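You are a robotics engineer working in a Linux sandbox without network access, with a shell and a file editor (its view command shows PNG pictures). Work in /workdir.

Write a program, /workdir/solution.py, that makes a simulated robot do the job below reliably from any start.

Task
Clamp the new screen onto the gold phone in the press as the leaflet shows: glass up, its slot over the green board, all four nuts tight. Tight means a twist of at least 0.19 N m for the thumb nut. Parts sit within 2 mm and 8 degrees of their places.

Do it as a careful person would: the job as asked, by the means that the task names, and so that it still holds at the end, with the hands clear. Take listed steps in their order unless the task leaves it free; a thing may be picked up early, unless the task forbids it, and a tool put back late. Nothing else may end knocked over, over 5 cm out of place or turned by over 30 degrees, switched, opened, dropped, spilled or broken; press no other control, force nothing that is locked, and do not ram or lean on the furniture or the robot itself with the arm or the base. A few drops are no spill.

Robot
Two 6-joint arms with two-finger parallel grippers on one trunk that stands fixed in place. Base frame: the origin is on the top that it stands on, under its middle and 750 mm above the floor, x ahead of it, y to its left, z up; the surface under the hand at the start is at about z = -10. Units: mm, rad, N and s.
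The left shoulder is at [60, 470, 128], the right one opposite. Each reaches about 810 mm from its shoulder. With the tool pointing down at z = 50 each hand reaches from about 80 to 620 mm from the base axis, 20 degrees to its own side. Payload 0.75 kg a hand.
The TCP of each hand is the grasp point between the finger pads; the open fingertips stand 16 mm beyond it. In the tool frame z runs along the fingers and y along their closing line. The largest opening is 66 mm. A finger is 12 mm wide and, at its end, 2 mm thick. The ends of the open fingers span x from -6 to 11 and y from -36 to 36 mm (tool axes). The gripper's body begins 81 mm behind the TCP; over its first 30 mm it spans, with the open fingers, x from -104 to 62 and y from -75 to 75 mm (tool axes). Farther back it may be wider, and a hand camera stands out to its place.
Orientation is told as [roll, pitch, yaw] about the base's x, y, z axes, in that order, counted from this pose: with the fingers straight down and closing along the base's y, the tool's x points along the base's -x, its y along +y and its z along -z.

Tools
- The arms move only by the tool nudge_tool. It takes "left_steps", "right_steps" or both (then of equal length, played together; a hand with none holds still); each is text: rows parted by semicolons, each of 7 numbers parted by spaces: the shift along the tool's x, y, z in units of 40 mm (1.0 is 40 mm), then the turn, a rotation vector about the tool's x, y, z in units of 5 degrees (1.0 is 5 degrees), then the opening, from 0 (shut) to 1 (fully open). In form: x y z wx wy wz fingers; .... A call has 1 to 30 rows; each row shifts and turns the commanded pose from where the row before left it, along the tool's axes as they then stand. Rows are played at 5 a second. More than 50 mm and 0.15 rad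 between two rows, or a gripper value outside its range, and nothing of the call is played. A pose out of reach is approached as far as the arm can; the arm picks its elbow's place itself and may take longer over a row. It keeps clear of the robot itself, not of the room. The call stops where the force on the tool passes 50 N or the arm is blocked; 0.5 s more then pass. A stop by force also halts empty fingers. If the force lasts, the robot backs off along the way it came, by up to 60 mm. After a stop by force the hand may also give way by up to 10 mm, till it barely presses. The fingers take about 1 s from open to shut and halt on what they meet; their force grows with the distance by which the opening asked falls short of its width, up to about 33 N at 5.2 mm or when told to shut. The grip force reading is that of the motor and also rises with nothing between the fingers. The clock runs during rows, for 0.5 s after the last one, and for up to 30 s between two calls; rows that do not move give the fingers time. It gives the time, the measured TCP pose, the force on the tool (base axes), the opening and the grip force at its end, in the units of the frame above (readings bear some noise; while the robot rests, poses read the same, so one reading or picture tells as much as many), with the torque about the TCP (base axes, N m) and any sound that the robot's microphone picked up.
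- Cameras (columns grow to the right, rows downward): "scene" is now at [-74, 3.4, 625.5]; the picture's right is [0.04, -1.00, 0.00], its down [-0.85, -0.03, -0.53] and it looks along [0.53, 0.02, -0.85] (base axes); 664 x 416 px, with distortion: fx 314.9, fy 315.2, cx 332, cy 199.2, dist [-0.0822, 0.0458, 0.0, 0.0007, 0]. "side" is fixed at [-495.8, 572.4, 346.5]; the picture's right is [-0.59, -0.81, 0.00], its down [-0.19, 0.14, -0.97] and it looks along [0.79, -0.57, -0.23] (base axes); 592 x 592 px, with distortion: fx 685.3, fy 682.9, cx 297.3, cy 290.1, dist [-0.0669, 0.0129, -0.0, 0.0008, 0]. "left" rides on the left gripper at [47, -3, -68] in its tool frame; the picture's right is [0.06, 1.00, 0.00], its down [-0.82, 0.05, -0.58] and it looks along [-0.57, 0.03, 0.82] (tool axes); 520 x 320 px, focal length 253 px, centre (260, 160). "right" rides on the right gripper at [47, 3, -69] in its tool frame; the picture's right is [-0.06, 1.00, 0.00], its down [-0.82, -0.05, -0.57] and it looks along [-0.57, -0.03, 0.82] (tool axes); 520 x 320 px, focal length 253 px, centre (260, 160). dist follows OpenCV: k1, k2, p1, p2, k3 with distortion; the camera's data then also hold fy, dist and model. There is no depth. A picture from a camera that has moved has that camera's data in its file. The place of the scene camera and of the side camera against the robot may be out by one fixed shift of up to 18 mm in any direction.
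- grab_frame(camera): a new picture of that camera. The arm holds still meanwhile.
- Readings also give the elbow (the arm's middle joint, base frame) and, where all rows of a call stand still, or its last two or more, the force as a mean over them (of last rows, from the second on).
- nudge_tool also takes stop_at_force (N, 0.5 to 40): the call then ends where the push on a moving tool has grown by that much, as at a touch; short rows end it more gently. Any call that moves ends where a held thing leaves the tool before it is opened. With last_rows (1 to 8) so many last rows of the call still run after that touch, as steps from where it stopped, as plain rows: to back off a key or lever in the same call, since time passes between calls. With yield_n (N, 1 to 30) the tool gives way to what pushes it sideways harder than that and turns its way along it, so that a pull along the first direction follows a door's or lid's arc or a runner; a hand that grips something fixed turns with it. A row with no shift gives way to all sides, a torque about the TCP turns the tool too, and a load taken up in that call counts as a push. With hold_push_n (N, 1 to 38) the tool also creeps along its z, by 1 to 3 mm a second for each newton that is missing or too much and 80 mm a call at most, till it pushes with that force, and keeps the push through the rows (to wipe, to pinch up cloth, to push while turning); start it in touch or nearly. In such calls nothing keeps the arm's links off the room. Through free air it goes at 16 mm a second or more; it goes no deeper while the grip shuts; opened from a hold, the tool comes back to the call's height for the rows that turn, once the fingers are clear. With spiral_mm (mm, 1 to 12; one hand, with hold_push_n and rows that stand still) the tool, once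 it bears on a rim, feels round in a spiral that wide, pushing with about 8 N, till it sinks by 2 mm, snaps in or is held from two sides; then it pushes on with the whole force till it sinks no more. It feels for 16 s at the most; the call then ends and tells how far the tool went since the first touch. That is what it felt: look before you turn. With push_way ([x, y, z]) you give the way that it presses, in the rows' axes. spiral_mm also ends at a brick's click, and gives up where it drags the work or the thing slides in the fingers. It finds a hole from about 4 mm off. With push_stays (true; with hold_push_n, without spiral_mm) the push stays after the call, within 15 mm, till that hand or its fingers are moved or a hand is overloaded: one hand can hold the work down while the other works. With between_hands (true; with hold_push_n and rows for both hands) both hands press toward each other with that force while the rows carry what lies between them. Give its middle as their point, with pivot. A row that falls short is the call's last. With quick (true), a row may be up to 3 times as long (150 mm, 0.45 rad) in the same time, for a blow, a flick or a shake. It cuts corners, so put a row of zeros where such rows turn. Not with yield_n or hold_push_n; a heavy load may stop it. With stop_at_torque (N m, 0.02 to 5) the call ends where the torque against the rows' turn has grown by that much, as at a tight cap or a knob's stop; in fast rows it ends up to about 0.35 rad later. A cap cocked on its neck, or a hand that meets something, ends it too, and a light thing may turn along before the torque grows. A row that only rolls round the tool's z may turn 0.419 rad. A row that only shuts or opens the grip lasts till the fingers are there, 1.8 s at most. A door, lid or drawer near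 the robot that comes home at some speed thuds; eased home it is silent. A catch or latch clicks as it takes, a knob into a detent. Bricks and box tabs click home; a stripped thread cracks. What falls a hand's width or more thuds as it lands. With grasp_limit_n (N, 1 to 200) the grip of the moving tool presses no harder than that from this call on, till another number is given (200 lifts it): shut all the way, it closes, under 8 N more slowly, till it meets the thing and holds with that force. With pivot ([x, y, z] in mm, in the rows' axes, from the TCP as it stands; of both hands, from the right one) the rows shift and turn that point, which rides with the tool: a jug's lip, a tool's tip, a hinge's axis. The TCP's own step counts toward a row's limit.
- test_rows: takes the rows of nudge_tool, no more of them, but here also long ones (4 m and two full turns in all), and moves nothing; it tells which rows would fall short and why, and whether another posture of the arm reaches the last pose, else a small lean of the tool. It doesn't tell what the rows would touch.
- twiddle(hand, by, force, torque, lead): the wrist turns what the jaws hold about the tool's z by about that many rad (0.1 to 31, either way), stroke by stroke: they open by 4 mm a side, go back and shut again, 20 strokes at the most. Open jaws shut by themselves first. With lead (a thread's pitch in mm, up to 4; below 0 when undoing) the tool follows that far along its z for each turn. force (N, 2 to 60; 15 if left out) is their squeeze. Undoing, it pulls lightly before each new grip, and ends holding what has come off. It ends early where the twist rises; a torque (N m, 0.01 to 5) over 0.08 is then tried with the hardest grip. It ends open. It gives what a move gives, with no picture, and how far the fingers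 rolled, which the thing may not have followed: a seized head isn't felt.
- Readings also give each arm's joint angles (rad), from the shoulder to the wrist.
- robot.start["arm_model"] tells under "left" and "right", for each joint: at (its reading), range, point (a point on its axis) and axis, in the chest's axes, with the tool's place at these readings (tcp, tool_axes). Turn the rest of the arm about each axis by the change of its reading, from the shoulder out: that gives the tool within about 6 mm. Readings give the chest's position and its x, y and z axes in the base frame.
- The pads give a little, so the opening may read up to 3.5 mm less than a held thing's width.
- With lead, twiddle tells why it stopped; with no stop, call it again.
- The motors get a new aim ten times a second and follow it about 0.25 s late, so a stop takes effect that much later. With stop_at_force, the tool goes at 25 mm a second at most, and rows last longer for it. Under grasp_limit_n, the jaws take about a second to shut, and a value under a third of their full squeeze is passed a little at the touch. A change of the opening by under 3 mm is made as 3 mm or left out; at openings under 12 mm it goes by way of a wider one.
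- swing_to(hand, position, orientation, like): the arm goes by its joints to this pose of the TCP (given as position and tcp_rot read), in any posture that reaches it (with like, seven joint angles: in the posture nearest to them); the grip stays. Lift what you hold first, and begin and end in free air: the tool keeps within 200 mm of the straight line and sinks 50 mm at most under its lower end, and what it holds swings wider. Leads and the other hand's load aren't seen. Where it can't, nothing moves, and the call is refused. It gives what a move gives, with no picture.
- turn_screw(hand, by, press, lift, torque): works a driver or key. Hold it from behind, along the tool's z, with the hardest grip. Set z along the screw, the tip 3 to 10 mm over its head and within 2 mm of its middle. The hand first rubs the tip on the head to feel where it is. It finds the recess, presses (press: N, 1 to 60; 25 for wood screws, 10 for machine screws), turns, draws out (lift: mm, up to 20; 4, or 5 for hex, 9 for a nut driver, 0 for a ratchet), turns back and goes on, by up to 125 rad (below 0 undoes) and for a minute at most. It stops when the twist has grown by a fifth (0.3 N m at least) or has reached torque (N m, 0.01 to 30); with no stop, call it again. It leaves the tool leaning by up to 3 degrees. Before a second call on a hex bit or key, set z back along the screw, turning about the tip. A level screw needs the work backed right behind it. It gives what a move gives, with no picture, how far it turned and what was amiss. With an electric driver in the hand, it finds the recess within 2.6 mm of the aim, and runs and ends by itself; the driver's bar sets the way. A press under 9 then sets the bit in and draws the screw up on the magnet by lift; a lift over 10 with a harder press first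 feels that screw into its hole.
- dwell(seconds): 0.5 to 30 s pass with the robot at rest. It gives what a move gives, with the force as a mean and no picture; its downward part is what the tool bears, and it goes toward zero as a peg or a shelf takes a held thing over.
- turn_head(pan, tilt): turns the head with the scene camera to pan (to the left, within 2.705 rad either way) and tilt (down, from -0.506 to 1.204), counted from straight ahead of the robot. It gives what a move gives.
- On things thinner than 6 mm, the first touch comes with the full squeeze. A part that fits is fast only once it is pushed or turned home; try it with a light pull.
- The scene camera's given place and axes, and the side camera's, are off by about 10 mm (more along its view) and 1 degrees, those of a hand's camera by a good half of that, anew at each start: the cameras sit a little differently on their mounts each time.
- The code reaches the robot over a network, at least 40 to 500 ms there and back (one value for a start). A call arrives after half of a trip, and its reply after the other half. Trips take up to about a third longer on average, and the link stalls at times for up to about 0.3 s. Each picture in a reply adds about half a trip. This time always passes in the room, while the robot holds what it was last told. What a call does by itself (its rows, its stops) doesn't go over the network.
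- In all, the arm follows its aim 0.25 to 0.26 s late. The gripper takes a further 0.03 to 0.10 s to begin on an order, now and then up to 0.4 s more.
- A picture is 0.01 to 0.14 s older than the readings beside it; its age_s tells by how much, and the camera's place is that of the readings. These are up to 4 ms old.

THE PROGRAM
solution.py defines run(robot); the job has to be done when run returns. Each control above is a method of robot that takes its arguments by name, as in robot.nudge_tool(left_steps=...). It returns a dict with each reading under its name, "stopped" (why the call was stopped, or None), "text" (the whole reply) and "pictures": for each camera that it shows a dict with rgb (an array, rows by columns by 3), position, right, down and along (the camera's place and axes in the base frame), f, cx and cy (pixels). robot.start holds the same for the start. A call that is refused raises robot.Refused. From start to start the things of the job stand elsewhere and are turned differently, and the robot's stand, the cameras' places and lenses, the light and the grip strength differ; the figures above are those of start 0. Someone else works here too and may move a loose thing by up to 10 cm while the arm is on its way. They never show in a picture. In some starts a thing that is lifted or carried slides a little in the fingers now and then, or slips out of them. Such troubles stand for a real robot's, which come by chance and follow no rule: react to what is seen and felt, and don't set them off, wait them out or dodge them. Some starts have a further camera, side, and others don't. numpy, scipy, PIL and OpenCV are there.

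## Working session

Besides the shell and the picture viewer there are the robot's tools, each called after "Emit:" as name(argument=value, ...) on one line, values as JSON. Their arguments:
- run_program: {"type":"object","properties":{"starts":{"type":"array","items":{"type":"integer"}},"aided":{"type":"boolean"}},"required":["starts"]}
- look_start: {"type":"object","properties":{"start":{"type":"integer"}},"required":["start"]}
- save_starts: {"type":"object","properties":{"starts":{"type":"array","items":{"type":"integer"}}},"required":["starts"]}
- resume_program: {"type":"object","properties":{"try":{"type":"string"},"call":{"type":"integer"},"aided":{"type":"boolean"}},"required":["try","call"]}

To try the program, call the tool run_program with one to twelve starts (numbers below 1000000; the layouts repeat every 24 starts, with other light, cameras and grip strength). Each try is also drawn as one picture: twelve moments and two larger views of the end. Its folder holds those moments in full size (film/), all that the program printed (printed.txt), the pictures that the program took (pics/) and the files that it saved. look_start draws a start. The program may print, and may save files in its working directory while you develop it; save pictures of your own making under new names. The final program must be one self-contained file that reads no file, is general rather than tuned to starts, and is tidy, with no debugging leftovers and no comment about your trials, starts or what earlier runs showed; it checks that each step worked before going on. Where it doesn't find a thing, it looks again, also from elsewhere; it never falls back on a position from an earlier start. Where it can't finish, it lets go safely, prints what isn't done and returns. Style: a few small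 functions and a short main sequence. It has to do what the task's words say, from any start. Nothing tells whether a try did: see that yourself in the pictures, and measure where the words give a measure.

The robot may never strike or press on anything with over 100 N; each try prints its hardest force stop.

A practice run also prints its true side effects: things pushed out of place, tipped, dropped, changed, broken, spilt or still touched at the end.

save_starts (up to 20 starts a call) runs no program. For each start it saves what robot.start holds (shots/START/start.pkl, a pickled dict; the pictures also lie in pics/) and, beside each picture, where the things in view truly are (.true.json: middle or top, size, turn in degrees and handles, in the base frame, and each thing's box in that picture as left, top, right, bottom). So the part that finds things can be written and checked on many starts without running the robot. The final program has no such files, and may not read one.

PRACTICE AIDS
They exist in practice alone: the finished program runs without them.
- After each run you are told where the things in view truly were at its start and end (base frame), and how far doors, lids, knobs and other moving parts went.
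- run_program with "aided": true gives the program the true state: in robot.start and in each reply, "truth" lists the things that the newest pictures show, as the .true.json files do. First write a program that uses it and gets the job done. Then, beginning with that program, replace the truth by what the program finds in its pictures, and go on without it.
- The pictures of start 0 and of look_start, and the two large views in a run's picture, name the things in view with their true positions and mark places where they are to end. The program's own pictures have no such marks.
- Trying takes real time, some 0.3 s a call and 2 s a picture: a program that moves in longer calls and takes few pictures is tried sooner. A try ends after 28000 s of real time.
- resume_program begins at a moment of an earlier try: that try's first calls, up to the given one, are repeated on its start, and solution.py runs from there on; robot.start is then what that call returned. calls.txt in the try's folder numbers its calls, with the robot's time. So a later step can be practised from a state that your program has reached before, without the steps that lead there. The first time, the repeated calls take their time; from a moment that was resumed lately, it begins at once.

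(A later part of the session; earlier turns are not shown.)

```bash
cd /workdir && cat src/d_world.py
```

```text
# ---------------------------------------------------------------- the bench

SEATS = {"peg": [level((x, y, DECK - 9)) for x, y in HOLES],
         **{part: [level((0, 0, DECK + height))] for part, height in STACK.items()},
         "bar": [level((x, 0, DECK + 28.6), pi / 2) for x in (31, -31)],
         "washer": [level((x, y, DECK + 38.8)) for x, y in STUDS],
         "nut": [level((x, y, DECK + 53)) for x, y in STUDS]}
COUNTS = {"phone": 1, "screen": 1, "pad": 1, "bar": 2, "tray": 1, "plate": 1, "nut": 4, "peg": 6, "washer": 4}
LEANS = [pose((0, 0, 7 * steep), np.multiply(turn, steep))
         for steep in (1, 2) for turn in ((0.2, 0, 0), (-0.2, 0, 0), (0, 0.12, 0), (0, -0.12, 0))]
LEAST = {"peg": 0.7, "toppled peg": 0.25}
SWEEP = {"right": [(390, -430, 0), (190, -570, -0.6), (230, -450, 0), (390, -250, 0), (230, -250, 0),
                   (30, -200, -0.4), (60, -200, 1.5), (110, -50, 0), (250, -50, 0), (390, -50, 0)],
         "left": [(390, 310, 0), (230, 310, 0), (70, 300, -0.3), (60, 250, -1.5), (110, 130, 0),
                  (250, 130, 0), (390, 130, 0)]}


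def aslant(frame):
    return norm(frame[:2, 2]) > 0.05


class Thing:
    """A thing's pose, and the doubt about it."""

    def __init__(self, kind, scale, frame):
        self.kind, self.scale, self.frame, self.quality, self.surveyed = kind, scale, frame, 1, False
        self.part, self.shape, self.body = kind.split()[-1], scaled(kind, scale), body(kind) * scale
        self.forget()

    def forget(self):
        if self.kind in SLABS and aslant(self.frame):
            self.doubt = spread(5, 5, 6, 0.1, 0.07, 0.06)
        else:
            self.frame = level(self.frame[:3, 3], 0 if self.kind in ROUNDS else bearing(self.frame[:, 0]))
            height, slant = {"peg": (4, 0.003), "toppled peg": (2.5, 0.08)}.get(self.kind, (1.5, 0.003))
            self.doubt = spread(4, 4, height, 0.003, slant, 0.06)

    def refit(self, view, slop):
        """Moves the pose to where a view shows the thing, if it does; gives the share of edges met."""
        doubt = self.doubt + spread(0.3, 0.3, 0.3, 0.002, 0.002, 0.003)
        frame, share, doubt = view.fit(self.shape, self.frame, doubt, slop)
        if share < 0.55:
            return 0
        self.frame, self.doubt = frame, doubt
        return share

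    def rate(self, view, slop):
        """Refits the thing, and tells how well the view bears it out."""
        return self.refit(view, slop) * contrast(view, self.shape, self.frame)

    def refind(self, view):
        """Looks for the thing at its place, and then around it; tells whether it is there."""
        for slop in (4, 10):
            if self.rate(view, slop) > 0.3:
                return True
            self.forget()
        return False

    def shown(self, view):
        return (view.read(view.free, view.pixels(self.points())) > 0.99).mean()

    def points(self):
        return apply(self.frame, self.body)

    def upright(self):
        """The pose of the part itself, which is the thing's own unless it has toppled."""
        return self.frame if self.kind == self.part else self.frame @ sized(TOPPLED, self.scale)

    def solid(self, margin=0):
        low, high = (self.body.min(0) - margin) * (1, 1, 0), self.body.max(0) + margin
        return solid(self.frame, low, high, high[0] if self.kind in ROUNDS else 0)

    def overlaps(self, other):
        """Whether two sightings claim the same place; a peg may well be on top of a washer."""
        if {self.part, other.part} == {"peg", "washer"}:
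            return False
        middle = np.array([(*self.frame[:2, 3], other.frame[2, 3])])
        return gaps(middle, [other.solid()])[0] < (10 if self.part == other.part == "peg" else 4)


def solid(frame, low, high, rounding=0.0):
    """An obstacle: a box between two corners in a frame, its upright edges rounded."""
    half = np.subtract(high, low) / 2 - (rounding, rounding, 0)
    return inv(frame @ pose(np.add(low, high) / 2)), half, rounding


def post(frame, x, y, radius, height):
    return solid(frame, (x - radius, y - radius, 0), (x + radius, y + radius, height), radius)


def gaps(points, solids):
    """How near a cloud of points comes to each of these obstacles."""
    frames, halves, roundings = (np.array(column) for column in zip(*solids))
    x, y, z = np.moveaxis(abs(frames[:, :3, :3] @ points.T + frames[:, :3, 3:]) - halves[..., None], 1, 0)
    return np.maximum(np.hypot(np.maximum(x, 0), np.maximum(y, 0)) - roundings[:, None], z).min(1)


class Bench:
    """The robot, and what it knows of the press and of the loose things around it."""

    def __init__(self, robot):
        self.robot, self.arms = robot, [Arm(robot, "right"), Arm(robot, "left")]
        for arm in self.arms:
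            park(arm, -5)
            measure_mount(arm)
        fit = calibrate(robot, self.arms)
        self.scale, self.table, self.press = fit.scale, fit.press[2, 3], Thing("press", fit.scale, fit.press)
        self.active = self.holder = self.load = None
        self.seen, self.fitted, self.cradle, self.doubted, self.tight = [], [], [], [], []
        self.setbacks = self.play = self.rounds = 0
        self.press.shape = self.assembly
        self.leaflet, self.corner = self.find_leaflet(), self.find_corner(self.arms[0])

    def find_leaflet(self):
        view = scene_view(self.robot)
        frame = view.fit(self.press.shape, self.press.frame,
                         spread(10, 10, 14, 0.015, 0.015, 0.015), 25, view.camera)[0]
        view.camera = self.press.frame @ inv(frame) @ view.camera
        for guess in likely_poses(view, "leaflet", self.scale, self.floor, 12, 3):
            leaflet = Thing("leaflet", self.scale, guess)
            if leaflet.refit(view, 12):
                return leaflet
        raise Trouble("the leaflet is not in view")

    def find_corner(self, arm):
        """The table's far right corner, where two walls meet."""
        arm.move(level((300, -380, self.table + 230), -0.5))
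        view, shape = arm.look(), scaled("corner", 1)
        x, y, yaws = block(range(560, 900, 12), range(-950, -450, 12), np.linspace(-0.3, 0.3, 25)).T
        guess = view.match(shape, np.array([0, 0, 2000]), np.c_[x, y, self.floor(x, y)], yaws, 12)[0][0]
        return view.fit(shape, guess, spread(10, 10, 0.1, 0.001, 0.001, 0.05), 15)[0]

    def assembly(self, eye):
        """The edges that an eye in the press's frame sees of it, and of the bars and washers on it."""
        rows = scaled("press", self.scale)(eye)
        for thing in (Thing(kind, self.scale, seat) for kind, seat in self.fitted):
            rows = rows[~hidden(rows[:, :3], thing.points(), eye)]
            if thing.kind in ("bar", "washer"):
                colour, count = (RED, 50) if thing.kind == "bar" else (YELLOW, 14)
                rows = np.vstack([rows, edges(silhouette(thing.points(), eye), colour, count)])
        return rows

    def see_press(self, view):
        """Takes the press's pose from a view, if it shows it near where it was."""
        return self.press.refit(view, 5)

    def follow_press(self, view):
        """Takes the press's pose from a view after a hand has worked on it."""
        self.press.forget()
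        self.press.refit(view, 12)

    def find_press(self):
        """Looks for the press from above, in case it has been moved; gives the view that shows it."""
        old = self.press.frame
        arm = min((arm for arm in self.arms if not (self.load and self.load.arm is arm)),
                  key=lambda arm: norm(arm.outward(old)))
        shifts = block(range(-130, 131, 5), range(-130, 131, 5), np.linspace(-0.8, 0.8, 27))
        places, yaws = old[:3, 3] + shifts * (1, 1, 0), bearing(old[:, 0]) + shifts[:, 2]
        self.use(arm)
        arm.opening = FULL_OPENING
        for swing in (0, 0.8, -0.8):
            arm.travel(arm.viewpoint(old[:3, 3], 200, 50, swing), self.table + CLEAR)
            view = arm.look()
            guesses = [old, *distinct(view.match(self.assembly, apply(inv(old), view.eye), places, yaws, 4), 4)]
            self.press.forget()
            frames = [view.fit(self.assembly, guess, self.press.doubt, 5)[0] for guess in guesses]
            self.press.frame = max(frames, key=lambda frame: contrast(view, self.assembly, frame))
            if self.see_press(view) > 0.6:
                return view
        self.press.frame = old
        raise Trouble("the press was not found again")

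    def miss(self, view, part, seat, play=0.3):
        """The way to a seat from the part that a view shows on it, about this much higher or lower."""
        thing = Thing(part, self.scale, self.press.frame @ seat)
        thing.doubt[2, 2] = play ** 2
        if not thing.refit(view, 5):
            return np.full(3, np.inf)
        return (self.press.frame @ seat - thing.frame)[:3, 3]

    def seated(self, view, part, seat):
        return norm(self.miss(view, part, seat, 0.3 if part == "peg" else 1.4)) < 4

    def present(self, view, part, seat):
        """Whether a seat has its peg or nut. Of one that was put there, the colour of its top is proof enough."""
        top = ring(0, 0, 34, 3.5) if part == "peg" else ring(0, 0, 13, 9)
        top = apply(self.press.frame @ seat, self.scale * top)
        taller = self.studs() + [thing.points() for thing in self.placed() if thing.kind in ("bar", "washer", "nut")]
        shown = view.read(view.without(taller * (part == "peg")).free, view.pixels(top)) > 0.99
        deck = apply(self.press.frame, self.scale * oblong(165, 105, DECK))
        gold, grey = (view.read(view.log, view.pixels(points)) @ GOLD for points in (top, deck))
        likely = shown.sum() < 8 or (np.median(gold[shown]) > np.median(grey) + 0.2) == (part == "peg")
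        return self.seated(view, part, seat) or self.taken(part, seat) and likely and not self.missing("phone")

    def take_stock(self, part):
        """Looks at the press anew, and counts its pegs or nuts unless a stray slab covers them."""
        view = self.find_press()
        slabs = (thing for kind in filter(self.missing, STACK) for thing in self.sightings(view, kind))
        if not any(thing.quality > 0.6 and thing.overlaps(self.press) for thing in slabs):
            seats = [seat for kind, seat in self.fitted if kind == part] + self.vacant(part)
            found = [(part, seat) for seat in seats if self.present(view, part, seat)]
            self.fitted = sorted(found + [entry for entry in self.fitted if entry[0] != part],
                                 key=lambda entry: entry[1][2, 3])
        self.update(view)

    def use(self, arm):
        """Clears the table's middle of the other arm."""
        if self.active not in (None, arm):
            park(self.active, self.table)
        self.active = arm

    def placed(self):
        return [Thing(kind, self.scale, self.press.frame @ seat) for kind, seat in self.fitted]

    def taken(self, part, seat):
        return any(kind == part and apart(seat, other) < 1 for kind, other in self.fitted)

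    def vacant(self, part):
        seats = (sized(seat, self.scale) for seat in SEATS[part])
        return [seat for seat in seats if not self.taken(part, seat)]

    def missing(self, part):
        return COUNTS[part] - sum(kind == part for kind, _ in self.fitted)

    def loose(self, wanted=None):
        """The best sightings that agree with each other and with the number of parts in the kit."""
        chosen = []
        for part in COUNTS:
            rivals = [thing for thing in self.seen if thing.part == part]
            room = len(chosen) + self.missing(part)
            for thing in sorted(rivals, key=lambda rival: -rival.quality):
                if len(chosen) < room and not any(map(thing.overlaps, chosen)):
                    chosen.append(thing)
        return [thing for thing in chosen if wanted in (None, thing.part)]

    def studs(self):
        """The studs' upper ends, which stand taller than the pegs."""
        return [apply(self.press.frame, self.scale * np.vstack([ring(x, y, z, 4) for z in (DECK + 27, STUD_TOP)]))
                for x, y in STUDS]

    def own_body(self):
        """The robot's mast and the feet of its arms."""
        table = level((0, 0, self.table))
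        found = [post(table, 0, 0, 64, 15), post(table, 0, 0, 50, 105), post(table, 0, 0, 32, 600)]
        for y in (-470, 470):
            found += [solid(np.eye(4), (-167, y - 110, -30), (167, y + 110, 0)),
                      post(np.eye(4), 60, y, 100, 18), post(np.eye(4), 60, y, 70, 160)]
        return found

    def fixtures(self):
        size = self.scale
        walls = [solid(self.corner, (-900, -300, 0), (0, 20, 700)), solid(self.corner, (-15, 0, 0), (300, 1500, 700))]
        leaflet = solid(self.leaflet.frame @ SLOPE, (0, -222 * size, -150), (330, 222 * size, 3))
        studs = [post(self.press.frame, x * size, y * size, 4.3, STUD_TOP * size) for x, y in STUDS]
        ribs = [solid(cradle.frame, size * np.array([x - 3, -20, 0]), size * np.array([x + 3, 20, 11]))
                for cradle in self.cradle for x in (-37, 37)]
        return [leaflet, self.press.solid(), *studs, *walls, *ribs, *self.own_body()]

    def room(self, points):
        return gaps(points, self.fixtures()).min()

    def solids(self, without=None):
        """All obstacles. A nut that only rests on its stud gets a wide berth; fingers may brush the stack."""
        placed = [thing.solid(6 * (thing.kind == "nut") - 2 * (thing.kind in STACK)) for thing in self.placed()
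                  if thing.kind not in STACK or self.missing("peg")]
        return self.fixtures() + placed + [thing.solid() for thing in self.loose() if thing is not without]

    def floor(self, x, y):
        """The height of the table, the screen's cradle, the press or its stack at these places."""
        heights = np.full(x.shape, self.table)
        for thing in [*self.cradle, self.press] + [thing for thing in self.placed() if thing.kind in STACK]:
            local = apply(inv(thing.frame), np.stack([x, y, heights], -1))
            heights[(abs(local) < thing.body.max(0))[..., :2].all(-1)] = thing.points()[:, 2].max()
        return heights

    def merit(self, view, thing):
        """How far to trust a sighting.

        The other slabs have the plate's outline, but less red in their faces. Much looks like a
        toppled peg from aside, or on other ground than wood.
        """
        quality = thing.rate(view, 5 if thing.kind in SLABS else 2)
        if thing.kind == "plate":
            face = view.read(view.log, view.pixels(apply(thing.frame, oblong(70, 25, 10))))
            quality *= np.percentile(face[:, 0], 70) > np.median(view.log[view.free > 0, 0]) - 0.3
        if thing.kind == "toppled peg":
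            warmth = view.log @ (1, 0, -1, 0)
            around = view.read(warmth, view.pixels(apply(thing.frame, oblong(50, 28, 0, 14))))
            on_wood = np.mean(around > np.percentile(warmth[view.free > 0], 75) - 0.3)
            quality -= 0.25 * (1 - on_wood) * (not thing.overlaps(self.press))
            quality -= 0.25 * apart(thing.frame, view.camera) / view.eye[2]
        return quality * (self.room(thing.points().mean(0)[None]) > 0)

    def sightings(self, view, kind):
        lift = SLABS["cradle"][2] * (kind == "screen" and not self.cradle)
        taken = [thing for thing in self.placed() if thing.kind in kind]
        guesses = likely_poses(view, kind, self.scale, lambda x, y: self.floor(x, y) + lift,
                               *((5, 3) if kind in SLABS else (2, 8)))
        if kind == "toppled peg":
            guesses += [guess @ level((1, 0, 0), pi) for guess in guesses]
        if kind in STACK and guesses and self.merit(view, Thing(kind, self.scale, guesses[0])) < 0.8:
            guesses += [guesses[0] @ lean for lean in LEANS]
        for guess in guesses:
            thing = Thing(kind, self.scale, guess)
            quality = self.merit(view, thing) - 0.1 * aslant(guess)
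            if quality > (0.6 if aslant(guess) else LEAST.get(kind, 0.35)) and not any(map(thing.overlaps, taken)):
                doubts = sum(old.kind == kind and thing.overlaps(old) for old in self.doubted)
                thing.quality = quality - doubts * (0.3 if kind == "peg" else 0.1)
                yield thing

    def update(self, view):
        """Takes in what a view shows of the loose things, and drops those that are gone."""
        self.leaflet.forget()
        self.leaflet.refit(view, 15)
        view = view.without([self.leaflet.points(), *self.studs()])
        for kind in [part for part in COUNTS if self.missing(part)] + ["toppled peg"] * bool(self.missing("peg")):
            fresh = list(self.sightings(view, kind))
            for thing in [thing for thing in self.seen if thing.kind == kind]:
                again = max((new for new in fresh if apart(thing.frame, new.frame) < 12),
                            key=lambda new: new.quality, default=None)
                fresh = [new for new in fresh if apart(thing.frame, new.frame) >= 12]
                plain = thing.shown(view) > 0.9 and apart(thing.frame, view.camera) < 0.7 * view.eye[2]
                if again and again.quality > thing.quality - 0.1:
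                    thing.frame, thing.doubt, thing.quality = again.frame, again.doubt, again.quality
                elif plain and not again and Thing(kind, self.scale, thing.frame).rate(view, 4) < 0.3:
                    self.seen.remove(thing)
            self.seen += fresh

    def doubt(self, thing):
        """Drops a sighting that led nowhere; others at its place count for less from now on."""
        self.seen = [other for other in self.seen if other is not thing]
        self.doubted.append(thing)

    def take(self, thing):
        self.seen = [other for other in self.seen if not other.overlaps(thing)]

    def survey(self):
        """Looks over the whole table, from those stations that are clear of the walls."""
        self.seen = []
        for arm in self.arms:
            self.use(arm)
            arm.grip(FULL_OPENING)
            for x, y, yaw in SWEEP[arm.name]:
                station = arm.within_reach(level((x, y, self.table + 210), yaw) @ pose(turn=(0, 0.15, 0)))
                if self.room(apply(station, GRIPPER)) > 5:
                    arm.travel(station, self.table + CLEAR)
                    self.update(arm.look())
        for thing in self.loose():
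            thing.surveyed = True
            if thing.kind == "screen" and not self.cradle:
                self.cradle = [Thing("cradle", self.scale, at_height(thing.frame, self.table))]

    def find(self, part):
        """The loose parts of a kind. A poor sighting counts only if the whole table offers no better one."""
        def trusted():
            return [thing for thing in self.loose(part) if thing.quality > 0.7 or thing.surveyed]

        if not trusted():
            self.survey()
        if not trusted():
            raise Trouble("no loose %s is in view" % part)
        return trusted()
```

```bash
cd /workdir && cat src/e_plan.py src/f_act.py
```

```text
# ---------------------------------------------------------------- choosing how to move a part

WIDTHS = {"peg": 11.6, "washer": 20, "nut": 26, **{kind: size[1] for kind, size in SLABS.items()}}
PITCHES = [0, -0.15, -0.3, 0.3, -0.45, 0.45, -0.6, 0.6, -0.72, 0.72]
OVER_PEGS, OVER_STUDS = 45, 82
MARGIN = 9
Move = namedtuple("Move", "cost arm thing style pick goals")


def hand_cloud(opening):
    fingers = [finger_corners(opening, side, up) for side in (1, -1) for up in range(0, 66, 8)]
    middles = [(corners[:2] + corners[:1:-1]) / 2 for corners in fingers]
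    return np.vstack([GRIPPER, *fingers, *middles])


def width_of(thing, grip):
    """A thing's width between the fingers, which may hold a toppled peg by its ends."""
    return thing.scale * (ROUNDS["peg"][-1][0] if abs(grip[1, 2]) > 0.7 else WIDTHS[thing.part])


def opening_for(thing, grip=pose()):
    return min(width_of(thing, grip) + 12, FULL_OPENING)


def variants(part, frame):
    """The poses in which a part looks as it does in this one."""
    count = 24 if part in ROUNDS else 1 if part == "screen" else 2
    return [frame @ level((0, 0, 0), 2 * pi * index / count) for index in range(count)]


def handholds(kind):
    """The places in a thing's frame at which the fingers may take it, each with its cost."""
    if kind == "toppled peg":
        return [(level((4, 0, 0)), 0)] + [(level((-2, y, -2), pi / 2), 1 + abs(y) / 2) for y in (0, 2.5, -2.5)]
    return [(level((x, 0, 0)), abs(x) / 5) for x in ((0, 18, -18, 35, -35) if kind in SLABS else (0,))]


def grasps(bench, thing, pitch, handhold):
    """The hand's poses at which it takes a thing with its fingers so pitched; a peg is held above the stack."""
    peg = 17 if bench.missing("phone") else 21 if bench.missing("screen") else 23
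    heights = {"peg": peg * thing.scale, "toppled peg": 3 - 4 * abs(pitch), "screen": -1.5, "pad": 1,
               "plate": 2, "bar": 3.5, "washer": -1}
    middle = thing.frame @ handhold
    lowest = middle[2, 3] - abs(middle[2, 1]) * WIDTHS[thing.part] / 2
    height = max(heights.get(thing.kind, 0) + 6 * abs(np.sin(pitch)), bench.table - lowest - 0.5 + 10 * abs(pitch))
    tilt = pose((0, 0, height), (0, pitch, 0)) @ pose((2.5 + 3 * np.tan(pitch) * (thing.kind != "peg"), 0, 0))
    return [frame @ tilt for frame in variants("peg" if thing.kind in ROUNDS else "slab", middle)]


def ranked(bench, arm, hands, opening, solids, height):
    """Yields the cost and pose of those hand poses that are clear and in reach, the easiest first."""
    cloud, costed = hand_cloud(opening), []
    for hand in hands:
        over = raised(hand, max(bench.table + height - hand[2, 3], 10))
        span = max(norm(arm.outward(hand)), norm(arm.outward(over)))
        if span < SPAN:
            points = apply(hand, cloud)
            room = np.r_[gaps(points, solids), points[:len(GRIPPER), 2].min() - bench.table]
            roll = wrapped(bearing(np.cross(hand[:3, 1], (0, 0, 1))) - bearing(arm.outward(hand)))
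            cost = 8 * np.exp(-room / 3).sum() + 0.25 * abs(roll) + max(0, span - 555) / 20
            cost += 3 * np.arccos(np.clip(hand[2, 2], -1, 1)) + 1.5 * (gaps(arm.sight_line(hand), solids).min() < 5)
            cost += 2 * np.random.random() * (bench.setbacks > 1)  # what keeps failing is tried another way
            costed += [(cost, hand, over)] * int(room.min() > 0.5)
    for margin, (cost, hand, over) in product((MARGIN, 0), sorted(costed, key=lambda entry: entry[0])):
        near = gaps(apply(hand, cloud), bench.own_body()).min() < 50 or arm.outward(hand)[0] < 70
        if (margin or near) and arm.reaches(hand) and arm.reaches(over):
            if not near or arm.allowed(over, hand, margin):
                yield cost + 4 * (not margin), hand


def ways_to_put(bench, arm, thing, grip, goals):
    hands, solids = [goal @ inv(grip) for goal in goals], bench.solids(without=thing)
    return ranked(bench, arm, hands, opening_for(thing, grip), solids, OVER_STUDS)


def best_move(bench, things, goals):
    """The easiest way to take one of these things to one of these poses with a single grasp."""
    best = Move(np.inf, *[None] * 5)
    for (handhold, extra), pitch, arm, thing in product(handholds(things[0].kind), PITCHES, bench.arms, things):
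        if 3 * abs(pitch) + extra < best.cost:
            hands, solids = grasps(bench, thing, pitch, handhold), bench.solids(without=thing)
            picks = ranked(bench, arm, hands, opening_for(thing, inv(hands[0]) @ thing.upright()), solids, OVER_PEGS)
            for cost, pick in islice(picks, 1 if thing.kind in ROUNDS else 2):
                cost += extra + 0.3 * (arm is not bench.active) + 4 * (1 - thing.quality)
                grip = inv(pick) @ thing.upright()
                cost += 4 * max(0, -grip[0, 2]) * (thing.part == "peg")  # leaning to the camera, it hides its pin
                if cost < best.cost:
                    cost += next(ways_to_put(bench, arm, thing, grip, goals), [np.inf])[0]
                if cost < best.cost:
                    best = Move(cost, arm, thing, (pitch, handhold), pick, goals)
    return best


def free_spots(bench, kind):
    """Yields a part at empty places of the table, first those near the press and far from the mast."""
    solids = bench.solids() + [cradle.solid() for cradle in bench.cradle]
    places = sorted(block(range(130, 480, 35), range(-350, 280, 35), bench.table),
                    key=lambda place: norm(place - bench.press.frame[:3, 3]) + 3 * max(0, 235 - place[0]))
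    for place, yaw in product(places, [0] if kind in ROUNDS else np.arange(8) * pi / 4):
        spot = Thing(kind, bench.scale, level(place, yaw))
        if gaps(np.vstack([spot.points(), (spot.points() + place) / 2]), solids).min() > 28:
            yield spot


def next_move(bench, things, goals):
    """A move to the goal, or else to a place on the table from which the goal is easier to reach."""
    upright = [thing for thing in things if thing.kind == thing.part]
    if not upright:  # a toppled peg is first stood up
        goals = [goal for spot in islice(free_spots(bench, "peg"), 0, 24, 3) for goal in variants("peg", spot.frame)]
    things = upright or things
    best = best_move(bench, things, goals)
    relay = best.cost > 12 and best_move(bench, things, [thing.upright() for thing in things]).arm
    for spot in islice(free_spots(bench, things[0].kind), 40 if relay else 0):
        onward = best_move(bench, [spot], goals).cost
        if onward < (12 if upright else 8.5):
            move = best_move(bench, things, variants(spot.part, spot.upright()))
            if move.cost + onward + 2 < best.cost:
                return move
    if best.arm is None:
        bench.doubt(things[-1])
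        raise Trouble("no grasp takes a %s to its place" % things[0].part)
    return best


# ---------------------------------------------------------------- handling parts

CARRY = 110
DRIFT = 0.6  # a hand that is pushed down strays away from its shoulder
SQUEEZE = {"screen": 12, "pad": 10, "phone": 20}


def above(bench, arm, frame):
    """The nearest pose over this one at which the hand and its load clear the low things."""
    cloud = GRIPPER if bench.load is None else np.vstack([GRIPPER, bench.load.points()])
    lowest = min(frame[2, 3], apply(frame, cloud)[:, 2].min())
    return arm.within_reach(raised(frame, max(0, bench.table + CARRY - lowest)))


def carry(bench, arm, target):
    """Takes the hand to a place above a pose, over the low things and round the tall ones."""
    bench.use(arm)
    cloud = np.vstack([hand_cloud(arm.width)] + ([bench.load.points()] if bench.load else []))
    ends = [above(bench, arm, frame) for frame in (arm.hand, target)]
    round_about = [arm.within_reach(level((260, end[1, 3], end[2, 3]), bearing(end[:, 0]))) for end in ends]

    def room(way):
        path, solids = [arm.posture(way[0])], bench.fixtures()
        with suppress(Trouble):
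            for frame in way[1:]:
                path += arm.route(path[-1], frame, 35)
            return min(gaps(apply(arm.forward(joints + arm.offsets)[0], cloud), solids).min() for joints in path)
        return -np.inf

    arm.move(*max([ends, [ends[0], *round_about, ends[1]]], key=lambda way: min(room(way), 12) - len(way)))


def aim(arm, point, place, tolerance):
    """Brings a point of the hand's frame over a place.

    The arm never comes to rest twice at quite the same spot, so each further miss counts for less.
    """
    count = 1
    for _ in range(5):
        miss = (place - apply(arm.hand, point))[:2]
        if norm(miss) < tolerance * count:
            break
        if norm(miss) > 4:
            arm.move(pose((*miss, 0)) @ arm.hand)
        else:
            arm.trim(point, miss / count)
            count += 1


class Load:
    """A part in a hand."""

    def __init__(self, bench, arm, thing, grip):
        self.bench, self.arm, self.thing, self.part, self.grip = bench, arm, thing, thing.part, grip
        self.slide = spread(2, 0.3, {"pad": 0.1, "washer": 0.3}.get(self.part, 1), 0.005, 0.02, 0.005)
        self.doubt = self.slide / (4 if self.part == "peg" else (1, 1, 1, 1, 9, 1) if self.part in STACK else 1)

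    @property
    def frame(self):
        return self.arm.hand @ self.grip

    def points(self):
        return apply(self.grip, body(self.part) * self.thing.scale)

    def fit(self, view, doubt, slop, swivel=0.0):
        """Fits the part's outline near its last place; the rubber pad is narrower in the grip."""
        hand, kind = self.arm.hand, self.part
        guess = hand @ pose(turn=(0, swivel, 0)) @ self.grip
        return max((view.fit(scaled(kind, self.thing.scale * np.array([1, width, 1])), guess, doubt, slop, hand)
                    for width in ((0.97, 0.985, 0.955, 1) if kind == "pad" else (1,))), key=lambda fit: fit[1])

    def follow(self, view):
        """Follows the part where it has slid or swivelled in the fingers."""
        fits = [self.fit(view, self.doubt, 2 * self.doubt[0, 0] ** 0.5)]
        if fits[0][1] < 0.85:
            fits += [self.fit(view, self.slide, 4), self.fit(view, 9 * self.slide, 12)]
        if fits[0][1] < 0.5 and self.part == "peg":
            fits += [self.fit(view, spread(2, 0.3, 2, 0.005, 0.15, 0.005), 3, swivel)
                     for swivel in (0.3, -0.3, 0.6, -0.6, 0.9, -0.9)]
        frame, share, doubt = max(fits, key=lambda fit: fit[1] + 0.15 * (fit is fits[0]))
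        if share > (0.85 if self.part == "peg" and frame is not fits[0][0] else 0.6):
            self.grip, self.doubt = inv(self.arm.hand) @ frame, doubt + self.slide / 25

    def look(self):
        """Checks on the part, unless a stud hides it; gives the view past it."""
        view = self.arm.look()
        if not holds(self.arm, self.thing, self.grip):
            raise Trouble("the %s is not in the hand" % self.part)
        if self.bench.room(self.arm.sight_line(self.arm.hand)) > 4:
            self.follow(view)
        return view.without([apply(self.arm.hand, self.points())])


def holds(arm, thing, grip=pose()):
    return abs(arm.width + 1.5 - width_of(thing, grip)) < 4


def pick(bench, move):
    """Takes a thing up, if it still lies as the move has it; tells whether it did."""
    arm, thing, axis = move.arm, move.thing, move.thing.upright()[:3, 2]

    def target():
        return min(grasps(bench, thing, *move.style), key=lambda hand: norm((hand - move.pick)[:3, :3]))

    arm.opening = FULL_OPENING
    behind = above(bench, arm, move.pick @ pose((-35 * (thing.part in SLABS), 0, 0)))
    carry(bench, arm, behind if bench.room(apply(behind, hand_cloud(FULL_OPENING))) > 12 else move.pick)
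    bench.update(arm.look())
    shift, turn = norm(twist(inv(move.pick) @ target()).reshape(2, 3), axis=1)
    if thing not in bench.seen:
        bench.doubt(thing)
    if thing not in bench.loose() or shift > 10 or turn > 0.3 or axis @ thing.upright()[:3, 2] < 0:
        return False
    arm.grip(opening_for(thing, inv(target()) @ thing.upright()))
    top = thing.points()[:, 2].max() + 6
    arm.move(above(bench, arm, target()), at_height(target(), max(bench.table + OVER_PEGS, top + 25)))
    arm.move(at_height(target(), top))
    if not thing.refind(arm.look()):
        bench.doubt(thing)
        raise Trouble("the %s is not under the hand" % thing.part)
    aim(arm, PADS, apply(target(), PADS), 0.7 if thing.part in STACK else 1.5)
    flat = thing.kind == "screen" and thing.points()[:, 2].min() < bench.table + 4
    lower(arm, at_height(arm.hand, target()[2, 3] + (-0.5 if flat else 1.5)))
    if arm.hand[2, 3] > target()[2, 3] + 2 or not thing.refit(arm.look(), 3):
        raise Trouble("the fingers do not get round the %s" % thing.part)
    aim(arm, PADS, apply(target(), PADS), 1.5)
    grip = inv(target()) @ thing.upright()
    grip[[0, 2], 3] = (inv(arm.hand) @ thing.upright())[[0, 2], 3]
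    arm.grip(0, grasp_limit_n=SQUEEZE.get(thing.part, 200))
    if arm.width > width_of(thing, grip) + 1:  # fingertips that bear on the table can stall
        arm.ease()
        arm.grip(0)
    if arm.width < 3:
        bench.doubt(thing)
    bench.take(thing)
    bench.load = Load(bench, arm, thing, grip)
    arm.move(raised(arm.hand, 25))
    bench.load.look()
    return True


def lower(arm, goal):
    """Lowers the hand to a pose with a gentle push; tells whether it got down that far."""
    for beyond in (2.5, 4.5, 6.5):
        if arm.hand[2, 3] > goal[2, 3]:
            arm.push(raised(goal, -beyond))
        if arm.support > 8 or arm.stopped:
            break
    return arm.hand[2, 3] <= goal[2, 3]


def rest(arm):
    """Leaves a part that has been set down under a light push; let go from a hard one, it jolts the press."""
    arm.push(raised(arm.hand, -1.5))


def centre(bench, seat):
    """Sets the slab in the hand down anew till it lies in the middle of the room that the pegs leave it."""
    arm, part = bench.load.arm, bench.load.part
    for tolerance in (0.9, 1, 1.1, 1.3, 1.5, 1.7):
        arm.grip(0, grasp_limit_n=3)
        view, hand = arm.look(), arm.hand
        bench.see_press(view.without([apply(hand, bench.load.points())]))
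        miss = bench.miss(view, part, seat)
        if not tolerance < norm(miss[:2]) < 5:
            break
        arm.grip(0, grasp_limit_n=SQUEEZE.get(part, 200))
        arm.move(raised(hand, 5))
        aim(arm, PADS, apply(hand, PADS) + 0.7 * miss, 0.4)
        lower(arm, at_height(arm.hand, hand[2, 3] + 1.5))
        rest(arm)


def release(bench):
    """Lets a part settle in a slack grip before the fingers open."""
    load, bench.load = bench.load, None
    load.arm.grip(0, grasp_limit_n=3)
    load.arm.grip(opening_for(load.thing, load.grip))
    load.arm.move(raised(load.arm.hand, max(bench.table + OVER_STUDS + 4 - load.arm.hand[2, 3], 35)))
    load.arm.grip(FULL_OPENING)


def confirm(bench, part, seat):
    """Makes sure that a part lies on its seat, with further looks from above if need be."""
    arm, place = bench.active, apply(bench.press.frame, seat[:3, 3])
    bench.fitted.append((part, seat))
    for swing in (None, 0, 0.9, -0.9):
        if swing is not None:
            arm.travel(arm.viewpoint(place, 125, 40, swing), bench.table + CARRY + 5)
        view = arm.look()
        bench.see_press(view)
        if bench.seated(view, part, seat):
            return
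    bench.fitted.pop()
    raise Trouble("the %s does not lie on its seat" % part)


def approach(bench, target, height):
    """Brings the load to this height over its seat; tells whether the press was seen on the way."""
    load, arm = bench.load, bench.load.arm
    carry(bench, arm, target())
    bench.press.forget()
    seen = bench.see_press(load.look())
    if seen or load.part != "peg":
        arm.move(raised(target(), max(height + 14, bench.table + OVER_STUDS - 5 - target()[2, 3])))
        arm.move(raised(target(), height))
        seen = bench.see_press(load.look()) or seen
    return seen


def fit_in(bench, seats):
    """Puts the part in the hand onto one of these seats, which are given in the press's frame."""
    load, arm, part = bench.load, bench.load.arm, bench.load.part
    planned = next(ways_to_put(bench, arm, load.thing, load.grip, bench.press.frame @ seats), None)
    if planned is None:
        raise Trouble("the %s lies too far off in the hand" % part)
    seat = min(seats, key=lambda seat: norm(bench.press.frame @ seat @ inv(load.grip) - planned[1]))

    def target():
        return bench.press.frame @ seat @ inv(load.grip)

    depth = (DECK if part == "peg" else DECK + 27 if part in STACK else STUD_TOP) * bench.scale - seat[2, 3]
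    if not approach(bench, target, depth + 4):
        bench.find_press()
        if not approach(bench, target, depth + 4) and part == "peg":
            raise Trouble("the press is not where it was")
    wide = (1.007, 1.015, 1) if part == "peg" and not bench.missing("phone") else 1  # clear of the phone's edge
    for search in (0, 0, 1.2, -1.2, 2.2, -2.2):
        short = apply(level((0, 0, 0), bearing(arm.outward(target()))), (-DRIFT, 0, 0))
        place = apply(bench.press.frame, seat[:3, 3] * wide) + short + search * arm.hand[:3, 0]
        aim(arm, load.grip[:3, 3], place, 0.35 if part == "peg" else 0.5)
        last = -0.7 if part in ROUNDS else 2 + max(0, load.grip[2, 3])  # fingertips under a slab land on the stack
        aimed = arm.hand
        for height in np.linspace(depth - 1.2, last, int(depth // 15) + 2):
            if not lower(arm, at_height(arm.hand if part == "peg" else aimed, target()[2, 3] + height)):
                break
        if part in ("peg", "nut"):
            load.look()
        off = inv(bench.press.frame @ seat) @ load.frame
        if off[2, 2] < 0.97:
            raise Trouble("the %s has turned in the fingers" % part)
        if off[2, 3] < (2 + abs(search) / 3 if part == "nut" else max(3.5, depth - 9)) and norm(off[:2, 3]) < 4:
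            if part in STACK:
                lower(arm, at_height(arm.hand, target()[2, 3] + last + 1))
            rest(arm)
            if part in ("pad", "plate"):
                centre(bench, seat)
            release(bench)
            return confirm(bench, part, seat)
        arm.move(raised(arm.hand, 12))
        arm.move(raised(target(), depth + 4))
        bench.see_press(load.look())
    raise Trouble("the %s does not go in" % part)


def set_down(bench, goals):
    """Puts the part in the hand on the table at one of these poses, if it can."""
    load, arm = bench.load, bench.load.arm
    for _, planned in ways_to_put(bench, arm, load.thing, load.grip, goals):
        goal = planned @ load.grip
        carry(bench, arm, planned)
        arm.move(raised(planned, 30))
        load.follow(arm.look())
        arm.move(raised(goal @ inv(load.grip), 10))
        lower(arm, at_height(arm.hand, (goal @ inv(load.grip))[2, 3] + 1.5))
        release(bench)
        bench.update(arm.look())
        return True
    return False
```

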